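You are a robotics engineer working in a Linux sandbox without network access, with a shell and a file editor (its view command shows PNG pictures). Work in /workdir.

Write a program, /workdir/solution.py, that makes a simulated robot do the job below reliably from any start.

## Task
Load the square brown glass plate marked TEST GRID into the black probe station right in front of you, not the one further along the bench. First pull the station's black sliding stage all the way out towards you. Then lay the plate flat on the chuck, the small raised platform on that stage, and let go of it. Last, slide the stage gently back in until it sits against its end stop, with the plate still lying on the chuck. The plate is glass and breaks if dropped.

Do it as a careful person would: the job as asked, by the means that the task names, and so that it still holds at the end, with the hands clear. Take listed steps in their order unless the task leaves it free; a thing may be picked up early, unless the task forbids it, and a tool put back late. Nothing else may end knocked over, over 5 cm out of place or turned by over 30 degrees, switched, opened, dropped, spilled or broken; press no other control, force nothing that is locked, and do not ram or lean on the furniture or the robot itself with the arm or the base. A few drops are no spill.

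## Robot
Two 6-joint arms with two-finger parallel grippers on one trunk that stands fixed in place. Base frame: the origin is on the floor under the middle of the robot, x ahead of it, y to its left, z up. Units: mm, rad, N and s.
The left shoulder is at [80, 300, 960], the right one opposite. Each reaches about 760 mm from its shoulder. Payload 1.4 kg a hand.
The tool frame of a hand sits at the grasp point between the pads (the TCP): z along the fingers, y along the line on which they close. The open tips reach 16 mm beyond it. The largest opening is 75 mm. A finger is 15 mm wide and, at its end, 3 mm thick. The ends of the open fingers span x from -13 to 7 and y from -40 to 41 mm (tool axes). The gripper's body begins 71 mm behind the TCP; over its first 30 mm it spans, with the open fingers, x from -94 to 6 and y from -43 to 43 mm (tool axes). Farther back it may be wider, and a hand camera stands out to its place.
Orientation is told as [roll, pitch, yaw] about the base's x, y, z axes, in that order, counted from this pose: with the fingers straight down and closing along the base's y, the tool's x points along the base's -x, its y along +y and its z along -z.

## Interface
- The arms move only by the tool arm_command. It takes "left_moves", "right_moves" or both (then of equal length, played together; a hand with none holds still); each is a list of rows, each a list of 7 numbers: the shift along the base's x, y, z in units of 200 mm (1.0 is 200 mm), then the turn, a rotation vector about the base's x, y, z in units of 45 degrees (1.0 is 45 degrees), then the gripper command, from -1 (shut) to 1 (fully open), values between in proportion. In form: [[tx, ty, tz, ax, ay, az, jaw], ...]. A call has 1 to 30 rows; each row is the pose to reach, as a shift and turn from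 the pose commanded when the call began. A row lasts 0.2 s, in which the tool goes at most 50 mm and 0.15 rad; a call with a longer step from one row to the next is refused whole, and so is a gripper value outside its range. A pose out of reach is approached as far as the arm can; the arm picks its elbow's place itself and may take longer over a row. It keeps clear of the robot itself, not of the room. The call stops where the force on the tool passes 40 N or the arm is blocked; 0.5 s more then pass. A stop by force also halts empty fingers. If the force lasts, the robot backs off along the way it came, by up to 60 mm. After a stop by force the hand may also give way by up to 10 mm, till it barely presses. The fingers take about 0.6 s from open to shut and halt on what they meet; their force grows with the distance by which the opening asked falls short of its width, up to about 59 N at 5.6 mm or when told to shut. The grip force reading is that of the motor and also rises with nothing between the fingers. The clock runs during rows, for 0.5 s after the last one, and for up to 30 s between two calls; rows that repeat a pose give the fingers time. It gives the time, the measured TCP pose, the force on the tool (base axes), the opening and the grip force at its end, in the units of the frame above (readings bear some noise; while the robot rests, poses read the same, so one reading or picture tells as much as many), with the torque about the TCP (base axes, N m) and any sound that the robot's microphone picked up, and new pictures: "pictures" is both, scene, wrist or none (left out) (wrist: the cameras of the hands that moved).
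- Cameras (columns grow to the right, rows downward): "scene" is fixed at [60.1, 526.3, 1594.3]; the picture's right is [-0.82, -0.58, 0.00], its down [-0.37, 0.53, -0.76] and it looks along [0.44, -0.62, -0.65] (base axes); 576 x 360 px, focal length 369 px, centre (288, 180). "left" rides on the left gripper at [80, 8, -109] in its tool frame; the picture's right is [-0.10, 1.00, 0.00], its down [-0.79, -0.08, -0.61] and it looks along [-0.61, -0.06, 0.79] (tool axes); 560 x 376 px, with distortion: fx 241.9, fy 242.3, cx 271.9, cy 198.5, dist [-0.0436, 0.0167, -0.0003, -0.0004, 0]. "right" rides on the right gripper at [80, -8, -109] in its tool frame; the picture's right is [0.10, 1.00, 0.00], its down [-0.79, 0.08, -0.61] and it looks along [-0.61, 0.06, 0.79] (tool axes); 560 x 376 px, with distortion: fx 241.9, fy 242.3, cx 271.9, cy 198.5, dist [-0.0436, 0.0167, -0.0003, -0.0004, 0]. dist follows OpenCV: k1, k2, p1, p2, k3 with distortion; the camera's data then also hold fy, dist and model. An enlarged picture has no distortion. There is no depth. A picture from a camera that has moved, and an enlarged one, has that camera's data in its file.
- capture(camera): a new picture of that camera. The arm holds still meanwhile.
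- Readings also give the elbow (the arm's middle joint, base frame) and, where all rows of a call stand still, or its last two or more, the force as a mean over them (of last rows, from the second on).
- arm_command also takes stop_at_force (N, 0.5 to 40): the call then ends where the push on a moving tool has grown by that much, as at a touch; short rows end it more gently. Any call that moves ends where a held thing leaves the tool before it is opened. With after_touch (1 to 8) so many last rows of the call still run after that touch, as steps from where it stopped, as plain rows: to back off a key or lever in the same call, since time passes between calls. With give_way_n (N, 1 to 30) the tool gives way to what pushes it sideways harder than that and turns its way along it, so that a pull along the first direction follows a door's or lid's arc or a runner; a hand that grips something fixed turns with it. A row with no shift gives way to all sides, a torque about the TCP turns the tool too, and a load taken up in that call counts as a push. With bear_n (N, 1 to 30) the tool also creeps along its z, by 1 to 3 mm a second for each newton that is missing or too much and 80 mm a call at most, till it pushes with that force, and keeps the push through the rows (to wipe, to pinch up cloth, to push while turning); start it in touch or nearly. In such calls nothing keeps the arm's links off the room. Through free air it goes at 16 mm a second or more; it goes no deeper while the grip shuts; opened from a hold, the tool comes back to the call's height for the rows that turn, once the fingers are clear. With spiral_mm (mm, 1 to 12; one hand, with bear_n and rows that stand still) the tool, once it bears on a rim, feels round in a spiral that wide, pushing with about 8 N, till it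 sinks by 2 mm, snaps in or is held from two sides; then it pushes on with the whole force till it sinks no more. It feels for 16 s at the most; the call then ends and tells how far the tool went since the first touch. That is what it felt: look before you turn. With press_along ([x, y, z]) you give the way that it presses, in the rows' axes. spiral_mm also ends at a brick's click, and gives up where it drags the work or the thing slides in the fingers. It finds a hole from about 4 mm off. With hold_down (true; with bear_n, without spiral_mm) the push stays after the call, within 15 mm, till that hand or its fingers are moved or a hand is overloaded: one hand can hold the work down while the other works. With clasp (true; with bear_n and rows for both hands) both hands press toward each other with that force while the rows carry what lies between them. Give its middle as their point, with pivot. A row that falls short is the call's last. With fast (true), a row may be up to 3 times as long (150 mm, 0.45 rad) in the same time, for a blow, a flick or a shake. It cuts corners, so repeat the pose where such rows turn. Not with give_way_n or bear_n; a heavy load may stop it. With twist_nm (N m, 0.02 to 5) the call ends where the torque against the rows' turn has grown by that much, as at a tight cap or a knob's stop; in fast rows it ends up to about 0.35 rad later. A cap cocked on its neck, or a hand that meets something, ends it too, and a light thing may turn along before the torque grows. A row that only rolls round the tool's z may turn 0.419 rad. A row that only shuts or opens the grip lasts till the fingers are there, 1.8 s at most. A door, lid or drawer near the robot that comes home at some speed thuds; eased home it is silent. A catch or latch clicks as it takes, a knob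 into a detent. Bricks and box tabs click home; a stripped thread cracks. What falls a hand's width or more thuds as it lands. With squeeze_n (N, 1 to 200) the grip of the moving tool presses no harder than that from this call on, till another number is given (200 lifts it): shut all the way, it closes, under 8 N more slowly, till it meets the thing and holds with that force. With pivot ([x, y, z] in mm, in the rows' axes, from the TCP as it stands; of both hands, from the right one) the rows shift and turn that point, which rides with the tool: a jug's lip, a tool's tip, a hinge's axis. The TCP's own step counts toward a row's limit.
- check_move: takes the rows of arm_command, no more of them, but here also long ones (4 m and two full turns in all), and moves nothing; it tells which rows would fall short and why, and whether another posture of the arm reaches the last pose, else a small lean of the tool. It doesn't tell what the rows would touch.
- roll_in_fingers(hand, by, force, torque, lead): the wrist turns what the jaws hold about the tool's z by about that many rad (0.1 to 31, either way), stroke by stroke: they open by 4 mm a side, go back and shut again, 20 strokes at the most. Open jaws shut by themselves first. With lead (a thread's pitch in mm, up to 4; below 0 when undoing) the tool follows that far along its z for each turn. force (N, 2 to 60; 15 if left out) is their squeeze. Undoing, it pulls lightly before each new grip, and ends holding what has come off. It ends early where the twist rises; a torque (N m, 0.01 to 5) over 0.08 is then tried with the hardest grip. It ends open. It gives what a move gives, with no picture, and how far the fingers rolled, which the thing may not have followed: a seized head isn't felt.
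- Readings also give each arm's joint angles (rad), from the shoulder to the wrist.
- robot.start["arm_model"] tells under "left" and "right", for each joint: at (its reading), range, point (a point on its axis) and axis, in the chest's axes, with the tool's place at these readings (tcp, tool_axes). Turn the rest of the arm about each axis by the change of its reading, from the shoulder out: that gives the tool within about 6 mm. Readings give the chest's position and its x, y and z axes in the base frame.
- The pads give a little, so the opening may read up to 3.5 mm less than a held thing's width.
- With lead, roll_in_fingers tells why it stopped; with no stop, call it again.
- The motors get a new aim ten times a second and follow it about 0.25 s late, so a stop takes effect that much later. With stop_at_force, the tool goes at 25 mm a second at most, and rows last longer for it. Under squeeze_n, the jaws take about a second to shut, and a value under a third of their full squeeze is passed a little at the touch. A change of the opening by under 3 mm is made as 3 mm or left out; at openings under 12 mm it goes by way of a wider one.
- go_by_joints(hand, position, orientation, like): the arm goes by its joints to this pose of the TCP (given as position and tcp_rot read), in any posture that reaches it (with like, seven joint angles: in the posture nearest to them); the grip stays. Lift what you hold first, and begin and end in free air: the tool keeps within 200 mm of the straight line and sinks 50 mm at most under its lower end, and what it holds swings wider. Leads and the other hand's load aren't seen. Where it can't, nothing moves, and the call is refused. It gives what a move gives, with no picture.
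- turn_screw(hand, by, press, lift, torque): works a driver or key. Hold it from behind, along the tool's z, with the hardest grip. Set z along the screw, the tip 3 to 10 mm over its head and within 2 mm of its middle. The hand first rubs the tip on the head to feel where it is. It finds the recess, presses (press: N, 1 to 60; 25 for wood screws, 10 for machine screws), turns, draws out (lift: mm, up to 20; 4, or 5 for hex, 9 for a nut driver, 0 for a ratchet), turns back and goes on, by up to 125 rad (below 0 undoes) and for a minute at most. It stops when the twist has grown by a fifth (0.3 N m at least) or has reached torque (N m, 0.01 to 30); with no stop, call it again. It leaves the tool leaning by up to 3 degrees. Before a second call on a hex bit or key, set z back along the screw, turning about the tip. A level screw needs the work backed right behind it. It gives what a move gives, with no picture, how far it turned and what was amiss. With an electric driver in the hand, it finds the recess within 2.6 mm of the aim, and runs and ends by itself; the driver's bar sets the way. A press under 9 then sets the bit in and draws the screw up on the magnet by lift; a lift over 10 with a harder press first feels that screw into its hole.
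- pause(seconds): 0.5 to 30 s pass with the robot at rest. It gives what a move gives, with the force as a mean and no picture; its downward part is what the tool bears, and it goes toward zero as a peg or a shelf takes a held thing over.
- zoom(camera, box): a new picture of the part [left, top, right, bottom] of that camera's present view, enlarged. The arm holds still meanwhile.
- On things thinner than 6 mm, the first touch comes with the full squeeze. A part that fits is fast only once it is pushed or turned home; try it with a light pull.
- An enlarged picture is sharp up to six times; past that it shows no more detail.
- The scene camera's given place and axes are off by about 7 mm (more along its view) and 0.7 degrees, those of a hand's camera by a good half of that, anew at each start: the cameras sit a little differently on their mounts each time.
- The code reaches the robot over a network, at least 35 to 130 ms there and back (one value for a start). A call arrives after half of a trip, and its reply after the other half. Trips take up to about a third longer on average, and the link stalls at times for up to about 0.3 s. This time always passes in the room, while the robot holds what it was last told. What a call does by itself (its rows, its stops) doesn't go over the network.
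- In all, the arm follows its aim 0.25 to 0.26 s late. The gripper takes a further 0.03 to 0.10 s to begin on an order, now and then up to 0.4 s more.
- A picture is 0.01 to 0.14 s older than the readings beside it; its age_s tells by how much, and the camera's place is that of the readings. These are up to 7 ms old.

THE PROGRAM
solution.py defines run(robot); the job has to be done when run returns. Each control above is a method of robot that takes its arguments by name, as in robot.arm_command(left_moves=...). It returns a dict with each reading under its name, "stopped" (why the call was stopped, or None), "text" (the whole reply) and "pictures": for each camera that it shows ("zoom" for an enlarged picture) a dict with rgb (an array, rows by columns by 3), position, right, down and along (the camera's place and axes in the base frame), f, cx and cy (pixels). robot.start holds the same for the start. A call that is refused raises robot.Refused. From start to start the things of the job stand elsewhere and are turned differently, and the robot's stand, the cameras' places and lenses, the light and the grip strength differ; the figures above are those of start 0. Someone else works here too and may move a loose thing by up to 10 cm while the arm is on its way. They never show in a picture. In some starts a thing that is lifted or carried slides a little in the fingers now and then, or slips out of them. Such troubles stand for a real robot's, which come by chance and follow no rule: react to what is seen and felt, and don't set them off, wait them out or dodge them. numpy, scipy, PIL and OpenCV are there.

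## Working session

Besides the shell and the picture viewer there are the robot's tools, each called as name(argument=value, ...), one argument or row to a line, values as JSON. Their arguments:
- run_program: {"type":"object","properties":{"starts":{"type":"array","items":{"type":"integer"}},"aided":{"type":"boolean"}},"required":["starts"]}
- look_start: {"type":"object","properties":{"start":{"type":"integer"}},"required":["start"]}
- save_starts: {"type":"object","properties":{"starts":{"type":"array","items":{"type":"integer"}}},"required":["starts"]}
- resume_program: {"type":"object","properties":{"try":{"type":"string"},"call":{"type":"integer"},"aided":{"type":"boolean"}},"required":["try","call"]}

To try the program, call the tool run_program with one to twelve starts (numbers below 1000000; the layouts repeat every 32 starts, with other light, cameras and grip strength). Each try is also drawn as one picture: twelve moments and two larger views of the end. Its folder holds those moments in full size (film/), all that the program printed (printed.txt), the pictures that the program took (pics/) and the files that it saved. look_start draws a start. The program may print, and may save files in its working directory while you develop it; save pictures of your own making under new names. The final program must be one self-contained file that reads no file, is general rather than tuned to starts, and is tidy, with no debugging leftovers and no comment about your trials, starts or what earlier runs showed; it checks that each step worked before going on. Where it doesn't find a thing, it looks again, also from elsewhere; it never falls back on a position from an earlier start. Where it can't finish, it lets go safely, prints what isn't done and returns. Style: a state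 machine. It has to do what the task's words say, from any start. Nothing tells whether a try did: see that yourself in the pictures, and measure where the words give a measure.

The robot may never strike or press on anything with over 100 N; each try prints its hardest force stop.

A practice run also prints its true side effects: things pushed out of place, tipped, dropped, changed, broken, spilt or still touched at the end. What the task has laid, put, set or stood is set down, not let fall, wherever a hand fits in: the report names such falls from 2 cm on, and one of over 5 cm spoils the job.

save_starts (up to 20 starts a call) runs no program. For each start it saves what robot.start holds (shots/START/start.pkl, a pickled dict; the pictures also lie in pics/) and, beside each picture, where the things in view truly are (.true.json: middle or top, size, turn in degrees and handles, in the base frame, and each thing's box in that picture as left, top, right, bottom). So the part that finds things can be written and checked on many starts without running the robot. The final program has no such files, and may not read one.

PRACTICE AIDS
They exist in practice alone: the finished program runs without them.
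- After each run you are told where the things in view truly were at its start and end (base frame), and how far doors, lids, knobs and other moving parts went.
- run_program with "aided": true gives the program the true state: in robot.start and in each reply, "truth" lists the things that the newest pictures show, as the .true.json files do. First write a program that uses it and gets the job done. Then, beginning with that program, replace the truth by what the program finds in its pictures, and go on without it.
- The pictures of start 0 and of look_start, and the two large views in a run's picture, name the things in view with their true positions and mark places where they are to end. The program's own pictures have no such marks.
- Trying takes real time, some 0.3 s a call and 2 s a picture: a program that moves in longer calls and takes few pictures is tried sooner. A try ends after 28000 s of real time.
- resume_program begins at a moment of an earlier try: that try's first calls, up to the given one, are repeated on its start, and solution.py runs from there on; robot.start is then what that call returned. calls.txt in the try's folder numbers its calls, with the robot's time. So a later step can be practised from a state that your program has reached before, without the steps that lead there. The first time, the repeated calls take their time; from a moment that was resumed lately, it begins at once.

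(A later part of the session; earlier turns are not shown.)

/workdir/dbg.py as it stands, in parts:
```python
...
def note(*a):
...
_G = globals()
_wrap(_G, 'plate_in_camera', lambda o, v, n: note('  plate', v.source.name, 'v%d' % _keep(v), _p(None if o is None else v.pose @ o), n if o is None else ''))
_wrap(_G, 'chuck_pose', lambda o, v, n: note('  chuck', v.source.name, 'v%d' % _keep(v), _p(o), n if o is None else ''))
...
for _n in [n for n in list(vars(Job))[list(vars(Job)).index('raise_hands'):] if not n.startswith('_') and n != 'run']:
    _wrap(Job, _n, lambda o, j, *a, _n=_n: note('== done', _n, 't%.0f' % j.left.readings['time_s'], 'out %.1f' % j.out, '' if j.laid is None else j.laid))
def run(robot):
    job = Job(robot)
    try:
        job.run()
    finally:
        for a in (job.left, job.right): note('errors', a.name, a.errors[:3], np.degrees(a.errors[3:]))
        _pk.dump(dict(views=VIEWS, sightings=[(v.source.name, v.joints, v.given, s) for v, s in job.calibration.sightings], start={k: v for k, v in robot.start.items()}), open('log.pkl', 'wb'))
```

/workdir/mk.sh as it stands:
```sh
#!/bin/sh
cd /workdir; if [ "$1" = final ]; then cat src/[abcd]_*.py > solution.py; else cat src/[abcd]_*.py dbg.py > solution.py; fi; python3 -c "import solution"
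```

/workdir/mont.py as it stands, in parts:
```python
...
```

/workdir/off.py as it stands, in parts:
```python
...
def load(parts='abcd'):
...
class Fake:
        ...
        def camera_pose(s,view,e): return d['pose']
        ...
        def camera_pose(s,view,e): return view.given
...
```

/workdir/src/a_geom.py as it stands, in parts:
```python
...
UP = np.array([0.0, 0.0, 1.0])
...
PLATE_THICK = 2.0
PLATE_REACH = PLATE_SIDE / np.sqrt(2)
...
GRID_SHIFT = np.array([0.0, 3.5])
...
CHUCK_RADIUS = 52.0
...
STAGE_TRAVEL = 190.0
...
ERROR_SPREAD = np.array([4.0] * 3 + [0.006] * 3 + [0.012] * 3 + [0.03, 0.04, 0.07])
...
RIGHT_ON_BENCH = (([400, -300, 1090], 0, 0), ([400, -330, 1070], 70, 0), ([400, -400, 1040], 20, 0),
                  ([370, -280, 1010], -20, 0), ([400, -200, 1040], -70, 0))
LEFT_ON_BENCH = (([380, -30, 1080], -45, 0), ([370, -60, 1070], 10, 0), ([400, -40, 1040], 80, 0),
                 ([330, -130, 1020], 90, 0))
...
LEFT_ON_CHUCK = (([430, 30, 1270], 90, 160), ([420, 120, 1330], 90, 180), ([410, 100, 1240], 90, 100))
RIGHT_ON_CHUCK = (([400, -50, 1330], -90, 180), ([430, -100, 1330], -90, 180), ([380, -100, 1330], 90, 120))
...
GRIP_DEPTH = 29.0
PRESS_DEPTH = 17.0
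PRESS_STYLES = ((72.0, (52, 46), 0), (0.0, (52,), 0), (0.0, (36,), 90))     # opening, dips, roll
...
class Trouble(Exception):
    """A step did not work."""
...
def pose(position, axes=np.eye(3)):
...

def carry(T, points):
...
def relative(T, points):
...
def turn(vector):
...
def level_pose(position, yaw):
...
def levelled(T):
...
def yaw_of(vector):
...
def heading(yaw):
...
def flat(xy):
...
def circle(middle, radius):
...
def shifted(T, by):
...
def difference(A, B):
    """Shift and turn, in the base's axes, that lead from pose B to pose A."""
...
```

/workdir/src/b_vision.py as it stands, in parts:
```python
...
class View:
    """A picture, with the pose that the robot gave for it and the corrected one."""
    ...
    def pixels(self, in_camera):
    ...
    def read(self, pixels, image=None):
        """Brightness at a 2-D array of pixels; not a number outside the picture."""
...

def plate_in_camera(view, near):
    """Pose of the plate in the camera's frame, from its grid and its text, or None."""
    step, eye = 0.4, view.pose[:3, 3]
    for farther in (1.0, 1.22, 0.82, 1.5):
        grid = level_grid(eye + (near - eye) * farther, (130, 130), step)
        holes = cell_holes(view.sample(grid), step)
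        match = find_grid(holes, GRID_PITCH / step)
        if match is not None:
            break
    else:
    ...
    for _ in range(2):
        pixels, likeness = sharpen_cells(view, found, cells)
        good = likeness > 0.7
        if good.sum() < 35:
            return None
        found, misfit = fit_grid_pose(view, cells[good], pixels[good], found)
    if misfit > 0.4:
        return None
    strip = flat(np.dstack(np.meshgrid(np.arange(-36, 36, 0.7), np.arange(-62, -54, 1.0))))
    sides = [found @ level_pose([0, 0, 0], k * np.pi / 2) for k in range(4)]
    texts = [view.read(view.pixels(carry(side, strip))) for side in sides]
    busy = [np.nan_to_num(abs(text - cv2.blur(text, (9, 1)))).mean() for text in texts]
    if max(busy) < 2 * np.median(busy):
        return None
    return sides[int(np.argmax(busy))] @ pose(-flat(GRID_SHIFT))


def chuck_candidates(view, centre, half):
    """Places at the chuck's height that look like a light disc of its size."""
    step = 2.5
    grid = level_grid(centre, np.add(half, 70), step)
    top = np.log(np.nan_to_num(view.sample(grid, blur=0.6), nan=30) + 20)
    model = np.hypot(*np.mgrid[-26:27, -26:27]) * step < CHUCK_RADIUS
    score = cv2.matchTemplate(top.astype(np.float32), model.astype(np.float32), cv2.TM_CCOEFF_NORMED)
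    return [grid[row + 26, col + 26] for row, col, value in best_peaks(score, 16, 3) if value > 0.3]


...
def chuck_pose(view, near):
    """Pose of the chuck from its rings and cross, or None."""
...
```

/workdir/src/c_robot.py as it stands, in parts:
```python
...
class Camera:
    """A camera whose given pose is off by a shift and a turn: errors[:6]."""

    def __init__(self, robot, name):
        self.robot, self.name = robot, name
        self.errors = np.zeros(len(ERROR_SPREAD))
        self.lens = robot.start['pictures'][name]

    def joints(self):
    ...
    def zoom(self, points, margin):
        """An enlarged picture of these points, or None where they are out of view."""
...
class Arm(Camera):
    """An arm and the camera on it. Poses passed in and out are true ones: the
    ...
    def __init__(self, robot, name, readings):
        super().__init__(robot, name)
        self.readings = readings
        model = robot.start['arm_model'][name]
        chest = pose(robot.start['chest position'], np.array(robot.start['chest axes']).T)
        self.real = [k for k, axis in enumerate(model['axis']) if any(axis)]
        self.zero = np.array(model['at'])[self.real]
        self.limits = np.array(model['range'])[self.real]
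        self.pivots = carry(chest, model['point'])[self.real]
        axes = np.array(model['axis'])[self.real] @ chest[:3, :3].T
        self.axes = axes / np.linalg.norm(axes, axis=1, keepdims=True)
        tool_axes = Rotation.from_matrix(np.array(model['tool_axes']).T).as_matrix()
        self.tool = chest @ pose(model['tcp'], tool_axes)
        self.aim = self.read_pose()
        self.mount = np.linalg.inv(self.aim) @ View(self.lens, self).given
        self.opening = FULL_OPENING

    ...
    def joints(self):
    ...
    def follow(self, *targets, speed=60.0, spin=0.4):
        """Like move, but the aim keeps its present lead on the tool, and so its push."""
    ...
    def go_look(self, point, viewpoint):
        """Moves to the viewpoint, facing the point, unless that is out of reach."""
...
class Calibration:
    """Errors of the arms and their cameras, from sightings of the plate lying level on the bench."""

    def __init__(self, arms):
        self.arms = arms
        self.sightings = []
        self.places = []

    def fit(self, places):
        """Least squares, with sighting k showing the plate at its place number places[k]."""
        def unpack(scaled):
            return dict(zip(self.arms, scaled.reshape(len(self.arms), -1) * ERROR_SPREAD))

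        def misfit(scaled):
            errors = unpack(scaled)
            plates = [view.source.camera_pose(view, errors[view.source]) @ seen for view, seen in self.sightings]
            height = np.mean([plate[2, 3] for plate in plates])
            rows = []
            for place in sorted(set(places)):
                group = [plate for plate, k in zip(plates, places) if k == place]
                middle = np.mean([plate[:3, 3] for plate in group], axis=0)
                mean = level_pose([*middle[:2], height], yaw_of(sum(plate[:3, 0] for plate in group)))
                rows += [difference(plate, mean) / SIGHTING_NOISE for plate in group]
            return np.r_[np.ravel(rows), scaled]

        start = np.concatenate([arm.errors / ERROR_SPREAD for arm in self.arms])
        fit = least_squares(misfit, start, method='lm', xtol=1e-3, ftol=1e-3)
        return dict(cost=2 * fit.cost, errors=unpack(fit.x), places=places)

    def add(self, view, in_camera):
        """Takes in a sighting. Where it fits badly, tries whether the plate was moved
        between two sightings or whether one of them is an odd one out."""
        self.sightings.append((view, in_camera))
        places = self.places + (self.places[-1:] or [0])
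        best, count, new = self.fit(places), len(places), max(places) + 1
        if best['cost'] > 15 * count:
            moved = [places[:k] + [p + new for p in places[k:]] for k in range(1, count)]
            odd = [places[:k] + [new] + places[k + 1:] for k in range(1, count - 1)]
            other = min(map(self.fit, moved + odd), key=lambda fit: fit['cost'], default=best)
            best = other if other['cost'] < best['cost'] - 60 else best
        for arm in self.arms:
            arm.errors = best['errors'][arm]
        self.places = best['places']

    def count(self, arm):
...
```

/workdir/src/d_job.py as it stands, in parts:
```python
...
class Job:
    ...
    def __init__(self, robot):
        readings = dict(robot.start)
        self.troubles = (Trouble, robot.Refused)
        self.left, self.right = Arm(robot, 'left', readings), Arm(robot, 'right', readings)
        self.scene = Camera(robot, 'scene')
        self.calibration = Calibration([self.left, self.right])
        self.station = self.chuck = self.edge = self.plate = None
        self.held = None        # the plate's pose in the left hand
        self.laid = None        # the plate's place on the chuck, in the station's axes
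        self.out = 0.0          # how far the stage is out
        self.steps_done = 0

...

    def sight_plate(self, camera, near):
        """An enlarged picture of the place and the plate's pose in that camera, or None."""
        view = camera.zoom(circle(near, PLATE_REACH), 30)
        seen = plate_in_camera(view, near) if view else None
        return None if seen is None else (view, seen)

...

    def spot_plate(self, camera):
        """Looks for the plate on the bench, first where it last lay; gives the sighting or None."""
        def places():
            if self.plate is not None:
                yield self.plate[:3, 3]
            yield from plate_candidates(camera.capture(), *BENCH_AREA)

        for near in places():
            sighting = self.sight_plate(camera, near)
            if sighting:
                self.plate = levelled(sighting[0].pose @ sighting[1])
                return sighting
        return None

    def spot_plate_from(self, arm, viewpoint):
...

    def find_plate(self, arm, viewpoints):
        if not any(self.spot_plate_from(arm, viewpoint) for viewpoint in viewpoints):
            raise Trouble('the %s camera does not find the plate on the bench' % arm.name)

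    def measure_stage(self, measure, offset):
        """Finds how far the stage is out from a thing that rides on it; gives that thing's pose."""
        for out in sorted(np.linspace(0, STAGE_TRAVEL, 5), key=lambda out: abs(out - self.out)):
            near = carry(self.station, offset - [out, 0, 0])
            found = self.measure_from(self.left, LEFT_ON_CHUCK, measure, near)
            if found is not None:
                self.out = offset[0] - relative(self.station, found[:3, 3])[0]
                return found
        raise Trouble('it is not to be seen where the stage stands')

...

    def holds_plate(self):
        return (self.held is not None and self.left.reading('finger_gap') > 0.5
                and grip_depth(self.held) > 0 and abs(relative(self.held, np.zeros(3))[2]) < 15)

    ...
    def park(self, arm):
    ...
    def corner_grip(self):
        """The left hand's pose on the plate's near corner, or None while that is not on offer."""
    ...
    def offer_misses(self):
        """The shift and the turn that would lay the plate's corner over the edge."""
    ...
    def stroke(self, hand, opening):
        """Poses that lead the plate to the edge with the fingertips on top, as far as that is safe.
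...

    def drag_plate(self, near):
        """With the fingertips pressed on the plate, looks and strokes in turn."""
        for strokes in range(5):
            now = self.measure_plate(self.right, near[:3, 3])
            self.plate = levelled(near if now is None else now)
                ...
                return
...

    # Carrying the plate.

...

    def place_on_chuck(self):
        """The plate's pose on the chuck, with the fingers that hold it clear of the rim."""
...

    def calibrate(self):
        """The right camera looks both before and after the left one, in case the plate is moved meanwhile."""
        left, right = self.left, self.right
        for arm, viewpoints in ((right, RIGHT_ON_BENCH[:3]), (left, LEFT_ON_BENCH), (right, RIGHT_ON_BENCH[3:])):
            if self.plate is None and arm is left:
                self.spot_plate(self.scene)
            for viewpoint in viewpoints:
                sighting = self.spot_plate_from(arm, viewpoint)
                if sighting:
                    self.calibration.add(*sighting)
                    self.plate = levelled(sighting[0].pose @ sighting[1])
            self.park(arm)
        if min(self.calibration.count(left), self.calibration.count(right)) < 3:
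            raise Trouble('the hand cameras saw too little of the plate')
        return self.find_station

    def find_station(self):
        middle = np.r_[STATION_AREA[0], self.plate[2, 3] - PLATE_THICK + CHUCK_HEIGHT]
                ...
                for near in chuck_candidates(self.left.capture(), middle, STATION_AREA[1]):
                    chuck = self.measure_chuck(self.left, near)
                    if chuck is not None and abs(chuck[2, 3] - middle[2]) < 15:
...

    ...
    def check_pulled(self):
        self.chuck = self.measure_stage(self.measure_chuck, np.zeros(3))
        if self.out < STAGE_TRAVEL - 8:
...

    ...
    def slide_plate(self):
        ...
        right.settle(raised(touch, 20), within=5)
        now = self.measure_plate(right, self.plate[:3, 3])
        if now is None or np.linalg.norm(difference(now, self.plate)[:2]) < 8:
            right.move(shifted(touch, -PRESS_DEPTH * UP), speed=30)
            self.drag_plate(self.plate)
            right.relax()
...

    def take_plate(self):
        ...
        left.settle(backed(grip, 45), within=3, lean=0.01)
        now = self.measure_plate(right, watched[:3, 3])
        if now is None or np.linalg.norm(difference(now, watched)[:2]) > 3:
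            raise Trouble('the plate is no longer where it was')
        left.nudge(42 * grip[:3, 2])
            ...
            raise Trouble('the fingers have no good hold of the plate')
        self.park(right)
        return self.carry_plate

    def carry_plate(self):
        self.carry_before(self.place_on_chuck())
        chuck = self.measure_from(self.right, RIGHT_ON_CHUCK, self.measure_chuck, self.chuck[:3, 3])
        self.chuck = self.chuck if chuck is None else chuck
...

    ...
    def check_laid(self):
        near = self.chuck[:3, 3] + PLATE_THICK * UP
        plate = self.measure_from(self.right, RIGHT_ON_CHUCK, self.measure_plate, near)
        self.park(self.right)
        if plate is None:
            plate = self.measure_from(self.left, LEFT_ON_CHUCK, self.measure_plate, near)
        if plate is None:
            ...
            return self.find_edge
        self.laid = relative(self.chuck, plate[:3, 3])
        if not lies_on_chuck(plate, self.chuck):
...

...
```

```bash
cd /workdir; grep -v '^    \.' runs/014_start22/notes.txt | cut -c1-110 | head -75; sed -n '/done find_edge/,$p' runs/014_start22/notes.txt | head -32 | cut -c1-140
```

```text
== done raise_hands t3 out 0.0 
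  capture right v0
  plate right v1 [ 564.8 -276.6  870.9] yaw -75.7 tilt [5.2 1.3] 
  cal 7 [0]
  plate right v2 [ 595.7 -265.4  905.7] yaw -76.0 tilt [-0.3 -0.2] 
  cal 10 [0, 0]
  plate right v3 [ 602.8 -272.1  911.4] yaw -77.3 tilt [-0.7 -0.2] 
  cal 13 [0, 0, 0]
  plate left v4 [ 596.5 -281.9  922.7] yaw -76.7 tilt [-2.8  0.3] 
  cal 31 [0, 0, 0, 0]
  plate left v5 [ 596.3 -272.3  914.4] yaw -76.4 tilt [-0.2  0. ] 
  cal 44 [0, 0, 0, 0, 0]
  plate left v6 None [ 594.9 -266.7  906.4]
  capture left v7
  plate left v8 None [ 598. -270.  902.]
  plate left v9 None [ 410. -522.  902.]
  plate left v10 None [414. -98. 902.]
  plate left v11 [ 593.6 -267.4  902.3] yaw -76.0 tilt [ 0.7 -0.3] 
  cal 69 [0, 0, 0, 0, 0, 0]
  plate right v12 [ 592.9 -262.   903.6] yaw -75.9 tilt [0.2 0.3] 
  cal 78 [0, 0, 0, 0, 0, 0, 0]
  plate right v13 [ 597.1 -256.8  908.5] yaw -75.6 tilt [0.  0.2] 
  cal 88 [0, 0, 0, 0, 0, 0, 0, 0]
== done calibrate t38 out 0.0 
  capture left v14
  chuck left v15 [ 760.6  122.3 1099.6] yaw 2.5 tilt [0. 0.] 
== done find_station t40 out 0.0 
  handle [657.9 130.7 998.6] dip 31
  creep True (3.5, np.float64(13.204513878127102), np.float64(31.204513878127102))
== done pull_stage t70 out 191.9 
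  unreachable left ([430, 30, 1270], 90, 160)
  chuck left v16 [ 572.4  115.5 1103.5] yaw 2.1 tilt [0. 0.] 
== done check_pulled t74 out 188.3 
  plate right v17 [ 597.8 -254.5  904.7] yaw -75.3 tilt [ 0. -0.] 
  capture right v18
  edge [ 466.9 -260.2  902.7] yaw 2.5 tilt [0. 0.]
== done find_edge t76 out 188.3 
  press [ 599.4 -254.6  921.6] 72.0 yaw -4 dip 52 [-99.3   5.9   0. ] 11.0 9
  plate right v19 None [ 597.8 -254.5  904.7]
  plate right v20 None [ 597.8 -254.5  904.7]
  plate right v21 None [ 498.4 -248.6  904.7]
  plate right v22 [ 538.  -193.1  906.1] yaw -76.3 tilt [ 0.2 -0.1] 
== done slide_plate t92 out 188.3 
  press [ 539.7 -193.2  923.1] 72.0 yaw -5 dip 52 [-41.1 -20.6   0. ] 12.0 9
  plate right v23 [ 538.2 -191.4  908.8] yaw -76.3 tilt [-0.2 -0. ] 
  plate right v24 None [ 538.  -193.1  906.1]
  plate right v25 None [ 496.9 -213.6  906.1]
  plate right v26 [ 523.8 -207.1  906. ] yaw -77.4 tilt [ 0.1 -0.2] 
== done slide_plate t107 out 188.3 
  press [ 525.5 -207.3  922.9] 72.0 yaw -5 dip 52 [-26.9  -6.5   0. ] 13.0 9
  plate right v27 [ 524.1 -207.6  908.1] yaw -77.6 tilt [-0.1  0. ] 
  plate right v28 None [ 523.8 -207.1  906. ]
  plate right v29 None [ 496.9 -213.6  906. ]
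  plate right v30 [ 514.7 -221.2  906. ] yaw -67.7 tilt [ 0.1 -0.2] 
== done slide_plate t121 out 188.3 
  press [ 516.4 -221.2  922.9] 72.0 yaw 1 dip 52 [-17.5   1.4   0. ] 3.0 9
  plate right v31 [ 514.4 -220.8  907.8] yaw -67.9 tilt [-0.1  0.1] 
  plate right v32 None [ 514.7 -221.2  906. ]
  plate right v33 None [ 497.2 -219.9  906. ]
  plate right v34 [ 516.1 -220.7  906. ] yaw -67.1 tilt [ 0.1 -0.2] 
== done slide_plate t135 out 188.3 
  press [ 517.8 -220.7  922.9] 72.0 yaw 1 dip 52 [-19.    1.4   0. ] 3.0 9
  plate right v35 [ 516.2 -219.9  907.9] yaw -67.2 tilt [-0.1  0. ] 
  plate right v36 None [ 516.1 -220.7  906. ]
  plate right v37 None [ 497.2 -219.4  906. ]
  plate right v38 [ 515.6 -221.7  906. ] yaw -67.3 tilt [ 0.1 -0.2] 
== done slide_plate t148 out 188.3 
  press [ 517.3 -221.7  922.9] 72.0 yaw 1 dip 52 [-18.4   1.4   0. ] 3.0 9
  plate right v39 [ 515.5 -220.5  907.9] yaw -67.3 tilt [-0.2 -0. ] 
  plate right v40 None [ 515.6 -221.7  906. ]
  plate right v41 None [ 497.2 -220.4  906. ]
  plate right v42 [ 515.3 -221.7  905.9] yaw -66.9 tilt [ 0.1 -0.1] 
== done slide_plate t162 out 188.3 
  press [ 517.  -221.7  922.8] 72.0 yaw 1 dip 52 [-18.1   1.4   0. ] 2.0 9
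  plate right v43 [ 515.  -220.7  907.8] yaw -66.9 tilt [-0.1  0. ] 
== done find_edge t76 out 188.3 
  press [ 599.4 -254.6  921.6] 72.0 yaw -4 dip 52 [-99.3   5.9   0. ] 11.0 9
    . r 8 t79 [ 592.  -254.2  952.4] lag [ 0.6  0.  -8.6] [ 0.1  0.6 -0.3] F [-1.1 -0.5  1.9] gap 72.0 0.0 
    . r 1 t80 [ 592.4 -254.6  940.2] lag [ 1.8  0.4 -7.3] [ 0.1  0.4 -0.2] F [-0.7  0.6  1.7] gap 72.0 0.0 
  plate right v19 None [ 597.8 -254.5  904.7]
    . r 5 t82 [ 602.7 -254.9  920.8] lag [ -3.7   0.4 -15.6] [-0.2  1.6  0. ] F [-4.7  0.   4. ] gap 72.0 0.1 
  plate right v20 None [ 597.8 -254.5  904.7]
    . r 16 t87 [ 516.9 -247.2  918.9] lag [-17.7  -0.  -12.6] [-0.6  4.3  1.1] F [ 7.2 -0.5  2.4] gap 72.0 0.5 
  plate right v21 None [ 498.4 -248.6  904.7]
    . r 4 t89 [ 517.4 -247.3  919.1] lag [-0.5  0.1  1.8] [-0.   0.1  0.1] F [-4.1  0.  -1.8] gap 72.0 0.2 
    . r 4 t90 [ 502.4 -249.4  959.1] lag [1.3 0.6 6.6] [ 0.  -0.4  0.2] F [-0.6 -0.1 -2.8] gap 72.0 0.1 
    . r 5 t92 [ 399.  -302.5 1088.5] lag [1.1 2.3 1.4] [ 0.2 -0.1  0.3] F [-5.2  2.8 -5.9] gap 74.9 0.1 
  plate right v22 [ 538.  -193.1  906.1] yaw -76.3 tilt [ 0.2 -0.1] 
== done slide_plate t92 out 188.3 
  press [ 539.7 -193.2  923.1] 72.0 yaw -5 dip 52 [-41.1 -20.6   0. ] 12.0 9
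    . r 7 t94 [ 532.7 -191.8  951.9] lag [ 0.1 -1.  -6.5] [-0.6  0.8 -0.4] F [1.6 0.3 3.5] gap 72.0 0.2 
    . r 1 t95 [ 532.9 -193.4  940.4] lag [ 1.1 -0.3 -4. ] [-0.3  0.5 -0.2] F [-1.1 -0.3  0.8] gap 72.0 0.0 
    . r 1 t96 [ 533.1 -194.4  940.7] lag [ 1.8  1.3 -1.9] [0.1 0.1 0.1] F [-5.4 -0.1 -1.5] gap 72.0 0.2 
    . r 1 t97 [ 533.4 -192.5  941. ] lag [2.1 1.1 0.1] [ 0.3 -0.2  0.3] F [-2.7 -0.8  0.1] gap 72.0 0.0 
  plate right v23 [ 538.2 -191.4  908.8] yaw -76.3 tilt [-0.2 -0. ] 
    . r 6 t99 [ 543.7 -191.4  920.8] lag [ -4.5  -1.7 -14. ] [-0.2  1.8  0.3] F [-0.8  0.2  4.4] gap 72.0 0.5 
  plate right v24 None [ 538.  -193.1  906.1]
    . r 8 t101 [ 514.2 -208.2  919.9] lag [-17.2  -3.9 -12.3] [-0.5  4.2  0. ] F [4.3 1.7 1.6] gap 72.0 0.1 
  plate right v25 None [ 496.9 -213.6  906.1]
    . r 4 t103 [ 514.3 -206.9  920.3] lag [-0.1 -1.2  1.7] [-0.   0.1 -0.2] F [4.3 0.8 1.2] gap 72.0 0.1 
    . r 4 t105 [ 500.5 -209.5  959.1] lag [ 0.5 -0.5  7.6] [ 0.2 -0.6 -0.2] F [-0.4  0.1 -2.7] gap 72.0 0.1 
    . r 7 t107 [ 398.5 -299.9 1089.8] lag [ 1.5 -0.   0.4] [0.5 0.3 0.5] F [-2.8  2.4 -3.4] gap 74.9 0.0 
  plate right v26 [ 523.8 -207.1  906. ] yaw -77.4 tilt [ 0.1 -0.2] 
== done slide_plate t107 out 188.3 
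  press [ 525.5 -207.3  922.9] 72.0 yaw -5 dip 52 [-26.9  -6.5   0. ] 13.0 9
    . r 10 t110 [ 520.3 -204.5  951.1] lag [-1.6 -2.1 -5.9] [-0.2  0.6 -0.4] F [-1.6  0.2  1.9] gap 72.0 0.1 
    . r 1 t110 [ 518.1 -206.5  940. ] lag [-0.2 -2.3 -3.2] [-0.1  0.4 -0.4] F [-3.8 -1.  -0.5] gap 72.0 0.0 
```

```bash
cd /workdir; tail -3 runs/014_start22/notes.txt; python3 vw.py 014_start22 3 0.8 0.8 6 19 20 23 24 33
```

```text
== done give_up t311 out 188.3 
errors left [-1.4  0.8 -4.2] [-0.   0.1  0.1 -3.3  0.   0.6  1.7 -2.6  0. ]
errors right [ 1.8  1.7 -0.9] [ 0.2  0.4  0.3  2.1 -0.6 -0.1 -5.   0.6  2.4]
83 
```

View /workdir/v/m.png

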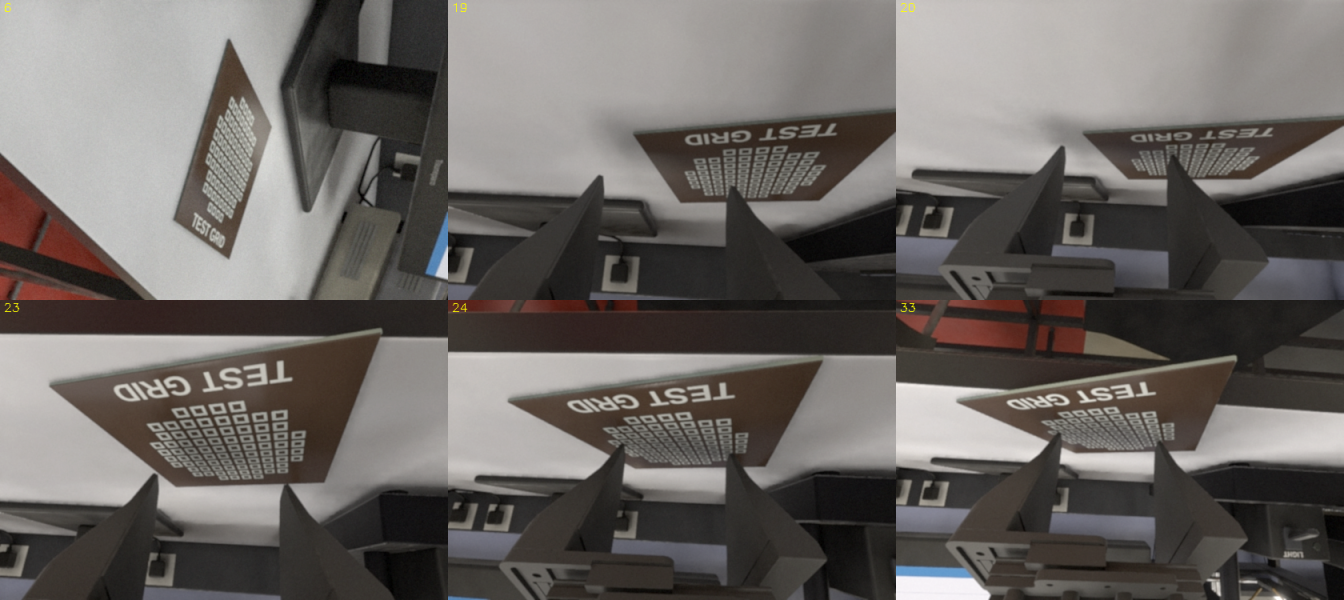

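```bash
cd /workdir; cat > t25.py <<'EOF'
from off import *
import sys
from scipy.optimize import least_squares
m=load()
def setup(run):
    D=pickle.load(open(f'runs/{run}/log.pkl','rb'))
    class R: start=D['start']
    rd=dict(R.start); A={n:m.Arm(R,n,rd) for n in('left','right')}
    S=[]
    for n,j,g,s in D['sightings']:
        if n=='scene': continue
        v=m.View.__new__(m.View); v.source=A[n]; v.joints=j; v.given=g; S.append((v,s))
    return A,S
if __name__=='__main__':
  for run,tp in (('014_start22',(579,-275,-78)),('013_start13',(582,-233,180))):
    A,S=setup(run); P=m.level_pose([tp[0],tp[1],902],np.radians(tp[2]))
    if run[2]=='4': print(A['left'].axes,A['right'].axes)
    for v,s in S:
        d=m.difference(v.given@s,P); cam=P@np.linalg.inv(s); e=m.difference(cam@np.linalg.inv(v.source.mount),v.given@np.linalg.inv(v.source.mount))
        print(v.source.name,np.degrees(v.joints).round(),'plate err',d[:3],np.degrees(d[3:]),'tcp true-read',e[:3],np.degrees(e[3:]))
    for n,a in A.items():
        mine=[(v,s) for v,s in S if v.source is a]
        f=lambda x: np.r_[np.ravel([m.difference(a.camera_pose(v,x*m.ERROR_SPREAD)@s,P)/m.SIGHTING_NOISE for v,s in mine]),x]
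        r=least_squares(f,np.zeros(12)); e=r.x*m.ERROR_SPREAD
        print(n,'cost',2*r.cost,e[:3],np.degrees(e[3:])); print(r.fun[:-12].reshape(-1,6))
EOF
python3 t25.py
```

```text
[[ 0.    0.   -1.  ]
 [ 0.    1.    0.  ]
 [ 0.    1.    0.  ]
 [ 0.    1.    0.  ]
 [ 1.   -0.    0.01]
 [-0.01  0.01  1.  ]] [[ 0.    0.    1.  ]
 [-0.    1.   -0.  ]
 [-0.    1.   -0.  ]
 [-0.    1.   -0.  ]
 [-1.   -0.    0.  ]
 [-0.   -0.01 -1.  ]]
right [ -2. -11.  98.  51.  83.  -7.] plate err [-14.2   -1.63 -31.09] [-1.22  5.2   2.26] tcp true-read [-5.38  4.12 14.78] [ 1.22 -5.2  -2.26]
right [-25. -11. 110.  44.  57.  36.] plate err [ -9.21  13.93 -27.16] [0.93 4.45 2.01] tcp true-read [-6.54 -4.45 13.5 ] [-0.93 -4.45 -2.01]
right [-36.   1. 103.  54.  37. -39.] plate err [  1.28  15.92 -11.73] [2.06 2.83 1.62] tcp true-read [-11.55  -5.46   6.57] [-2.06 -2.83 -1.62]
left [ 38.   2. 100.  22.  77.  36.] plate err [17.47 -6.89 20.69] [-0.29 -2.82  1.31] tcp true-read [-3.65 10.84 -9.07] [ 0.29  2.82 -1.31]
left [ 54.   6.  93.  24. 100.  -4.] plate err [14.4  -8.24 27.75] [-0.99 -2.63  1.42] tcp true-read [ -1.79  10.98 -13.85] [ 0.99  2.63 -1.42]
left [ 78.  22.  99.  -1. 140. -64.] plate err [ 1.4  -6.06 26.15] [-1.93 -1.32  1.66] tcp true-read [  5.39  10.   -15.11] [ 1.93  1.32 -1.66]
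right [  6. -35. 143.  15.  91. -21.] plate err [ -1.88  -3.22 -38.61] [-2.52  5.22  1.9 ] tcp true-read [-9.33  5.37 17.86] [ 2.52 -5.22 -1.9 ]
right [ 36.  -5. 113.  39. 131. -32.] plate err [  1.79 -14.2  -17.39] [-4.83  5.22  2.4 ] tcp true-read [-11.44  10.75   5.5 ] [ 4.83 -5.22 -2.4 ]
left cost 64.40316711087797 [-0.42  1.1  -5.44] [ 0.06  0.27  0.23 -1.63  0.3   1.19  0.71 -3.4  -0.48]
[[-2.98 -0.48 -0.83  0.36 -1.66  0.5 ]
 [ 1.41  0.33  1.54  0.46 -2.15  2.11]
 [ 0.03 -1.74 -0.97  0.94  3.62  2.35]]
right cost 259.90962393643156 [  4.32  10.22 -13.65] [ 0.12  0.2   0.15  0.16 -2.43  3.6  -6.77  0.87  2.72]
[[ 2.37 -0.49  2.82  0.14  0.07  0.57]
 [ 3.28  1.31  2.66  0.85  2.21  0.11]
 [ 2.7  -1.81  2.49  0.82  1.66  1.21]
 [-2.62 -1.61 -9.12  0.27  0.21  0.78]
 [ 0.52 -0.81  3.77 -0.93 -2.35  2.81]]
right [ -3. -12.  98.  51.  83.  -8.] plate err [ 8.24 -0.51  9.83] [-1.35 -2.06  1.54] tcp true-read [-3.58  1.38 -4.57] [ 1.35  2.06 -1.54]
right [-26.  -4. 101.  49.  48.  21.] plate err [ 4.89 -3.93  5.38] [-2.13 -2.82  1.3 ] tcp true-read [ 1.28  1.7  -0.11] [ 2.13  2.82 -1.3 ]
right [-36.  10.  91.  66.  33. -58.] plate err [ 9.17 -7.51  6.69] [-2.41 -3.64  0.54] tcp true-read [-2.19  3.57 -2.09] [ 2.41  3.64 -0.54]
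right [  1. -35. 141.  12.  78. -29.] plate err [ 6.63  2.06 17.33] [-1.92 -2.5   1.11] tcp true-read [-3.01 -1.43 -9.67] [ 1.92  2.5  -1.11]
right [ 35.  -8. 114.  32. 122. -39.] plate err [6.81 8.44 8.72] [-0.35 -0.87  1.31] tcp true-read [-4.07 -5.1  -5.77] [ 0.35  0.87 -1.31]
left [39.  3. 96. 27. 80. 37.] plate err [ -6.74 -15.03  22.64] [-5.34  2.81  0.83] tcp true-read [  1.67   2.47 -12.74] [ 5.34 -2.81 -0.83]
left [52.  8. 89. 28. 96.  3.] plate err [ -9.27 -16.73  16.02] [-5.6   2.66  0.89] tcp true-read [ 4.51  4.16 -8.34] [ 5.6  -2.66 -0.89]
left [ 52.   3. 113.   2.  96. -70.] plate err [-5.39 -8.31 15.34] [-5.68  2.72  0.48] tcp true-read [ 0.87 -2.97 -4.95] [ 5.68 -2.72 -0.48]
left [ 74.  26.  91.  11. 136. -53.] plate err [ -7.24 -12.03   0.34] [-6.91  2.76  0.29] tcp true-read [ 2.08 -0.93  0.11] [ 6.91 -2.76 -0.29]
left cost 58.56498526527411 [-0.02 -1.98  7.05] [-0.1   0.05  0.08  0.87  0.29 -0.41  2.42  3.13 -4.68]
[[ 2.44 -0.11 -1.01  0.27  3.48 -1.09]
 [-0.15 -1.35  1.51  1.09 -0.64 -1.87]
 [ 0.96  1.63 -1.03 -0.6  -0.14 -0.83]
 [-1.32  1.7   1.17 -1.85  0.07 -1.74]]
right cost 105.31818878926177 [-0.17 -2.46  1.03] [-0.17  0.39  0.34  0.18  0.57 -0.8   2.15  0.81  2.24]
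[[-1.02 -0.47 -0.9   0.29  0.19 -1.27]
 [-2.14  1.34 -2.4  -0.62 -2.4  -2.77]
 [-1.18 -0.1  -1.27 -1.82 -2.16 -2.35]
 [ 0.92  2.3   3.67 -1.78  0.58 -0.05]
 [-0.1   2.19 -0.28  0.41  4.39 -2.12]]
```

```bash
cd /workdir; cat > t26.py <<'EOF'
from t25 import *
base=m.ERROR_SPREAD.copy()
for run,tp in (('014_start22',(579,-275,-78)),('013_start13',(582,-233,180))):
  for pos,rot,j in ((0.7,.002,.012),(1.5,.003,.012),(2.5,.003,.012),(2.5,.003,.008),(4,.004,.012)):
    A,S=setup(run); m.SIGHTING_NOISE=np.array([pos]*3+[rot]*3); m.ERROR_SPREAD=base.copy(); m.ERROR_SPREAD[6:9]=j
    C=m.Calibration([A['left'],A['right']]); C.sightings=S; f=C.fit([0]*len(S))
    for a in A.values(): a.errors=f['errors'][a]
    P=m.level_pose([tp[0],tp[1],902],np.radians(tp[2]))
    D=np.array([m.difference(v.pose@s,P) for v,s in S]); D[:,3:]*=57.3
    print(run,pos,rot,j,'cost %.0f'%f['cost'],'mean',D.mean(0).round(1),'sd',D.std(0).round(1),np.degrees(A['left'].errors[6:]).round(1),np.degrees(A['right'].errors[6:]).round(1))
EOF
python3 t26.py
```

```text
014_start22 0.7 0.002 0.012 cost 88 mean [19.3 19.5  3.   0.  -0.   2.6] sd [0.5 0.5 0.7 0.1 0.2 0.1] [-3.3  0.   0.6  1.7 -2.6  0. ] [ 2.1 -0.6 -0.1 -5.   0.6  2.4]
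014_start22 1.5 0.003 0.012 cost 56 mean [15.7 12.2  4.7  0.  -0.   1.9] sd [0.8 0.9 1.1 0.1 0.2 0.1] [-2.6 -0.1  0.2  2.2 -2.4  0. ] [ 1.4 -0.8 -0.1 -4.7  0.6  2.3]
014_start22 2.5 0.003 0.012 cost 47 mean [13.7  8.9  5.3  0.  -0.   1.7] sd [1.4 1.4 1.5 0.1 0.2 0.1] [-2.1 -0.1  0.1  2.3 -2.3  0.1] [ 1.2 -0.9 -0.2 -4.6  0.6  2.4]
014_start22 2.5 0.003 0.008 cost 60 mean [11.4  3.6  4.8  0.  -0.   1.2] sd [1.8 1.9 1.9 0.1 0.2 0.1] [-1.5  0.   0.   2.3 -2.1  0.2] [ 0.7 -0.8 -0.1 -4.8  0.6  2.3]
014_start22 4 0.004 0.012 cost 35 mean [13.   5.5  5.   0.  -0.   1.4] sd [2.4 2.  2.  0.1 0.2 0.1] [-1.6  0.1  0.1  2.2 -2.1  0.2] [ 0.9 -1.  -0.3 -4.3  0.5  2.3]
013_start13 0.7 0.002 0.012 cost 47 mean [-6.3 -3.7  1.8 -0.   0.  -1.2] sd [0.3 0.5 0.5 0.1 0.1 0.1] [ 1.2 -0.  -0.1  2.4  2.6 -5.2] [-0.3 -0.2 -0.   2.2  0.9  2.7]
013_start13 1.5 0.003 0.012 cost 24 mean [-4.6 -0.6  0.3 -0.   0.  -0.9] sd [0.5 0.7 0.6 0.1 0.1 0.1] [ 0.9  0.2  0.2  1.9  2.6 -5.2] [-0.  -0.1  0.   2.   0.9  2.7]
013_start13 2.5 0.003 0.012 cost 21 mean [-3.6  1.2 -0.4 -0.   0.  -0.7] sd [0.7 0.8 0.7 0.1 0.1 0.1] [ 0.8  0.3  0.3  1.6  2.7 -5.1] [0.2 0.  0.1 1.8 0.8 2.7]
013_start13 2.5 0.003 0.008 cost 23 mean [-3.1  1.8  0.  -0.   0.  -0.6] sd [0.6 0.9 0.8 0.1 0.1 0.1] [ 0.6  0.2  0.2  1.8  2.6 -5.2] [ 0.2  0.  -0.   1.9  0.8  2.7]
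013_start13 4 0.004 0.012 cost 15 mean [-2.9  2.2 -0.7 -0.   0.  -0.6] sd [0.8 1.1 0.8 0.1 0.1 0.1] [ 0.6  0.4  0.3  1.5  2.6 -5.2] [0.2 0.1 0.1 1.7 0.8 2.7]
```

```bash
cd /workdir; python3 - <<'EOF'
import re
s=open('/workdir/src/a_geom.py').read()
s=re.sub(r"ERROR_SPREAD = .*\nSIGHTING_NOISE = .*\n","""
# Likely errors: a camera's shift and turn, then for an arm the offsets of its joints.
SCENE_SPREAD = [6.0] * 3 + [0.008] * 3
ARM_SPREAD = [4.0] * 3 + [0.006] * 3 + [0.012] * 3 + [0.04, 0.04, 0.06]
SIGHTING_NOISE = np.array([1.5] * 3 + [0.003] * 3)
""",s)
s=s.replace("PRESS_DEPTH = 17.0","PRESS_DEPTH = 20.0")
open('/workdir/src/a_geom.py','w').write(s)
s=open('/workdir/src/c_robot.py').read()
s=s.replace('''    def __init__(self, robot, name):
        self.robot, self.name = robot, name
        self.errors = np.zeros(len(ERROR_SPREAD))
''','''    def __init__(self, robot, name, spread):
        self.robot, self.name = robot, name
        self.spread, self.errors = np.array(spread), np.zeros(len(spread))
''').replace("super().__init__(robot, name)","super().__init__(robot, name, ARM_SPREAD)")
s=s.replace('''    """Errors of the arms and their cameras, from''','''    """Errors of the arms and cameras, from''')
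s=s.replace('''    def __init__(self, arms):
        self.arms = arms
''','''    def __init__(self, cameras):
        self.cameras = cameras
''')
s=s.replace('''            return dict(zip(self.arms, scaled.reshape(len(self.arms), -1) * ERROR_SPREAD))
''','''            parts = np.split(scaled, np.cumsum([len(camera.spread) for camera in self.cameras]))
            return {camera: part * camera.spread for camera, part in zip(self.cameras, parts)}
''').replace("[arm.errors / ERROR_SPREAD for arm in self.arms]","[camera.errors / camera.spread for camera in self.cameras]")
s=s.replace('''        for arm in self.arms:
            arm.errors = best['errors'][arm]
''','''        for camera in self.cameras:
            camera.errors = best['errors'][camera]
''').replace("if best['cost'] > 15 * count:","if best['cost'] > 10 * count:").replace("best['cost'] - 60","best['cost'] - 45")
open('/workdir/src/c_robot.py','w').write(s)

s=open('/workdir/src/b_vision.py').read()
s=s.replace('''def plate_in_camera(view, near):
    """Pose of the plate in the camera's frame, from its grid and its text, or None."""''','''def plate_in_camera(view, near, yaw=None):
    """Pose of the plate in the camera's frame, or None. The grid gives it up to a quarter
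    turn; the rest is settled by the yaw, where that is roughly known, or else by the text."""''')
a=s.index("    strip = flat(np.dstack("); b=s.index("def chuck_candidates")
s=s[:a]+'''    sides = [found @ level_pose([0, 0, 0], k * np.pi / 2) for k in range(4)]
    if yaw is None:
        strip = flat(np.dstack(np.meshgrid(np.arange(-36, 36, 0.7), np.arange(-62, -54, 1.0))))
        texts = [view.read(view.pixels(carry(side, strip))) for side in sides]
        votes = [np.nan_to_num(abs(text - cv2.blur(text, (9, 1)))).mean() for text in texts]
        if max(votes) < 2 * np.median(votes):
            return None
    else:
        votes = [(view.pose @ side)[:3, 0] @ heading(yaw) for side in sides]
    return sides[int(np.argmax(votes))] @ pose(-flat(GRID_SHIFT))


'''+s[b:]
open('/workdir/src/b_vision.py','w').write(s)

s=open('/workdir/src/d_job.py').read()
s=s.replace("Camera(robot, 'scene')","Camera(robot, 'scene', SCENE_SPREAD)").replace("Calibration([self.left, self.right])","Calibration([self.left, self.right, self.scene])")
a=s.index("    def sight_plate"); b=s.index("    def spot_plate(")
s=s[:a]+'''    def sight_plate(self, camera, near, yaw=None):
        """An enlarged picture of the place and the plate's pose in that camera, or None."""
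        sizes = ((PLATE_REACH, 30), (70, 8)) if yaw is None else ((50, 10), (PLATE_REACH, 30))
        for radius, margin in sizes:
            view = camera.zoom(circle(near, radius), margin)
            seen = plate_in_camera(view, near, yaw) if view else None
            if seen is not None:
                return view, seen
        return None

    def measure_plate(self, camera, expected):
        sighting = self.sight_plate(camera, expected[:3, 3], yaw_of(expected[:3, 0]))
        return sighting[0].pose @ sighting[1] if sighting else None

    def measure_chuck(self, camera, expected):
        view = camera.zoom(circle(expected[:3, 3], CHUCK_RADIUS), 20)
        return chuck_pose(view, expected[:3, 3]) if view else None

    def measure_from(self, arm, viewpoints, measure, expected):
        """Tries the viewpoints in turn till the measure gives a pose; else None."""
        for viewpoint in viewpoints:
            found = measure(arm, expected) if arm.go_look(expected[:3, 3], viewpoint) else None
            if found is not None:
                return found
        return None

'''+s[b:]
a=s.index("    def measure_stage"); b=s.index("    def holds_plate")
s=s[:a]+'''    def measure_stage(self, measure, rider):
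        """Finds how far the stage is out from a thing that rides on it, given in the
        chuck's frame; gives that thing's pose."""
        for out in sorted(np.linspace(0, STAGE_TRAVEL, 5), key=lambda out: abs(out - self.out)):
            found = self.measure_from(self.left, LEFT_ON_CHUCK, measure, self.station @ pose([-out, 0, 0]) @ rider)
            if found is not None:
                self.out = rider[0, 3] - relative(self.station, found[:3, 3])[0]
                return found
        raise Trouble('it is not to be seen where the stage stands')

    def measure_hold(self, viewpoints):
        """Sees how the plate sits in the left hand; tells whether it could."""
        expected = self.left.pose @ self.held
        plate = self.measure_plate(self.right, expected)
        if plate is None:
            plate = self.measure_from(self.right, viewpoints, self.measure_plate, expected)
        if plate is not None:
            self.held = np.linalg.inv(self.left.pose) @ plate
        if not self.holds_plate():
            raise Trouble('the plate is not in the hand')
        return plate is not None

    def lies_still(self, plate, within):
        """Whether the right camera still sees the plate at this pose."""
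        now = self.measure_plate(self.right, plate)
        return now is not None and np.linalg.norm(difference(now, plate)[:2]) < within

'''+s[b:]
a=s.index("    def drag_plate"); b=s.index("    # Carrying the plate.")
s=s[:a]+'''    def drag_plate(self):
        """With the fingertips pressed on the plate, looks and strokes in turn."""
        right = self.right
        for _ in range(5):
            now = self.measure_plate(right, self.plate)
            if now is None:
                return
            self.plate = levelled(now)
            poses = self.stroke(right.pose, right.opening)
            if len(poses) < 2 or np.linalg.norm(self.offer_misses()[0]) < 6 and self.corner_grip() is not None:
                return
            right.follow(*poses[1:], speed=50, spin=0.3)
            self.plate = levelled(levelled_hand(right.pose) @ np.linalg.inv(levelled_hand(poses[0])) @ self.plate)

'''+s[b:]
s=s.replace('''            self.plate = levelled(levelled_hand(right.pose) @ np.linalg.inv(levelled_hand(poses[0])) @ self.plate)
''','''            self.plate = shifted(self.plate, 0.85 * flat(difference(right.pose, poses[0])[:2]))
''')
s=s.replace('''        now = self.measure_plate(right, self.plate[:3, 3])
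        if now is None or np.linalg.norm(difference(now, self.plate)[:2]) < 8:
''','''        if self.lies_still(self.plate, 10):
''').replace("self.drag_plate(self.plate)","self.drag_plate()")
s=s.replace('''        now = self.measure_plate(right, watched[:3, 3])
        if now is None or np.linalg.norm(difference(now, watched)[:2]) > 3:
''','''        if not self.lies_still(watched, 3):
''')
s=s.replace("chuck = self.measure_chuck(self.left, near)","chuck = self.measure_chuck(self.left, pose(near))")
s=s.replace("self.measure_stage(self.measure_chuck, np.zeros(3))","self.measure_stage(self.measure_chuck, np.eye(4))")
s=s.replace("self.measure_chuck, self.chuck[:3, 3])","self.measure_chuck, self.chuck)")
s=s.replace('''        near = self.chuck[:3, 3] + PLATE_THICK * UP
        plate = self.measure_from(self.right, RIGHT_ON_CHUCK, self.measure_plate, near)
''','''        expected = self.chuck @ self.laid
        plate = self.measure_from(self.right, RIGHT_ON_CHUCK, self.measure_plate, expected)
''').replace("LEFT_ON_CHUCK, self.measure_plate, near)","LEFT_ON_CHUCK, self.measure_plate, expected)")
s=s.replace("self.laid = relative(self.chuck, plate[:3, 3])","self.laid = np.linalg.inv(self.chuck) @ plate")
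s=s.replace("# the plate's place on the chuck, in the station's axes","# the plate's pose on the chuck")
s=s.replace('''        self.park(right)
        return self.carry_plate''','''        self.laid = np.linalg.inv(self.chuck) @ self.place_on_chuck()
        self.park(right)
        return self.carry_plate''')
a=s.index("    def calibrate(self)"); b=s.index("    def find_station")
s=s[:a]+'''    def calibrate(self):
        """The right camera looks both before and after the left one, in case the plate is moved meanwhile."""
        left, right = self.left, self.right
        for arm, viewpoints in ((right, RIGHT_ON_BENCH[:3]), (left, LEFT_ON_BENCH), (right, RIGHT_ON_BENCH[3:])):
            for viewpoint in viewpoints:
                self.learn_from(self.spot_plate_from(arm, viewpoint))
            self.park(arm)
            if not self.calibration.count(self.scene):
                self.learn_from(self.spot_plate(self.scene) if self.plate is None
                                else self.sight_plate(self.scene, self.plate[:3, 3]))
        if min(self.calibration.count(left), self.calibration.count(right)) < 3:
            raise Trouble('the hand cameras saw too little of the plate')
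        return self.find_station

'''+s[b:]
s=s.replace('''    def find_plate(self, arm, viewpoints):''','''    def learn_from(self, sighting):
        if sighting:
            self.calibration.add(*sighting)
            self.plate = levelled(sighting[0].pose @ sighting[1])

    def find_plate(self, arm, viewpoints):''')
open('/workdir/src/d_job.py','w').write(s)
s=open('/workdir/dbg.py').read()
s=s.replace("lambda o, v, n: note('  plate'","lambda o, v, n, y=None: note('  plate'").replace("else j.laid))","else j.laid[:3, 3]))").replace("(job.left, job.right)","(job.left, job.right, job.scene)")
open('/workdir/dbg.py','w').write(s)
EOF
./mk.sh
```

```text
(no output)
```

run_program(
  starts=[22],
)

```text
start 22: the program ran to its end; ended at 189 s after 135 calls; force stops 0; side effects: none; picture: runs/015_start22/film.png
truly, at the start (base frame, mm): probe station 2 stage middle [759.0, 90.0, 1009.0], slid to 0.0 (shut 0.0, open 190.0); photomask middle [579.0, -275.0, 901.0], turned -78.0 degrees; probe station 2 chuck top [760.0, 90.0, 1105.0], turned -90.0 degrees; breakdown tester lead middle [511.0, 267.0, 918.0]; ohmmeter lead middle [532.0, 299.0, 974.0]; breakdown tester range knob middle [563.0, 400.0, 947.0], turned to 0.0 degrees (shut 0.0, open 180.0); breakdown tester run button middle [570.0, 448.0, 952.0], slid to -0.0 (shut 0.0, open 4.0); ohmmeter range knob middle [568.0, 400.0, 1047.0], turned to 0.0 degrees (shut 0.0, open 180.0); ohmmeter run button middle [575.0, 448.0, 1052.0], slid to -0.0 (shut 0.0, open 4.0); probe station 2 ring light switch middle [557.0, -37.0, 977.0], turned to -0.0 degrees (shut 0.0, open 50.0); breakdown tester middle [710.0, 460.0, 950.0], turned -90.0 degrees; ohmmeter middle [715.0, 460.0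, 1050.0], turned -90.0 degrees; computer mouse middle [570.0, -690.0, 919.0], turned -10.0 degrees
truly, at the end (base frame, mm): probe station 2 stage middle [759.0, 90.0, 1009.0], slid to -0.0 (shut 0.0, open 190.0); photomask middle [761.0, 89.0, 1106.0], turned -79.0 degrees; probe station 2 chuck top [760.0, 90.0, 1105.0], turned -90.0 degrees; ohmmeter lead middle [528.0, 298.0, 980.0]; probe station 2 vacuum switch middle [557.0, 215.0, 977.0], turned to -0.0 degrees (shut 0.0, open 50.0); breakdown tester lead middle [511.0, 267.0, 918.0]; ohmmeter range knob middle [568.0, 400.0, 1047.0], turned to 0.0 degrees (shut 0.0, open 180.0); probe station 2 ring light switch middle [557.0, -37.0, 977.0], turned to -0.0 degrees (shut 0.0, open 50.0); computer mouse middle [570.0, -690.0, 919.0], turned -10.0 degrees; ohmmeter run button middle [575.0, 448.0, 1052.0], slid to -0.0 (shut 0.0, open 4.0); breakdown tester range knob middle [563.0, 400.0, 947.0], turned to 0.0 degrees (shut 0.0, open 180.0); capacitance meter power switch middle [562.0, -783.0, 944.0], turned to -0.0 degrees (shut 0.0, open 50.0); breakdown tester run button middle [570.0, 448.0, 952.0], slid to -0.0 (shut 0.0, open 4.0); computer monitor middle [770.0, -415.0, 1133.0], turned -90.0 degrees
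truly, parts that move: probe station 2 stage slides from 0 (shut) to 190 (open) mm: 0 at the start, 0 to 190 on the way, -0 at the end; breakdown tester range knob turns from 0 (shut) to 180 (open) degrees: 0 at the start, 0 to 0 on the way, 0 at the end; breakdown tester run button slides from 0 (shut) to 4 (open) mm: -0 at the start, -0 to -0 on the way, -0 at the end; ohmmeter range knob turns from 0 (shut) to 180 (open) degrees: 0 at the start, 0 to 0 on the way, 0 at the end; ohmmeter run button slides from 0 (shut) to 4 (open) mm: -0 at the start, -0 to -0 on the way, -0 at the end; probe station 2 ring light switch turns from 0 (shut) to 50 (open) degrees: -0 at the start, -0 to -0 on the way, -0 at the end; probe station 2 vacuum switch turns from 0 (shut) to 50 (open) degrees: -0 at the start, -0 to -0 on the way, -0 at the end; probe station 2 probe lift lever turns from 0 (shut) to 36 (open) degrees: 36 at the start, 36 to 36 on the way, 36 at the end
Done.
```

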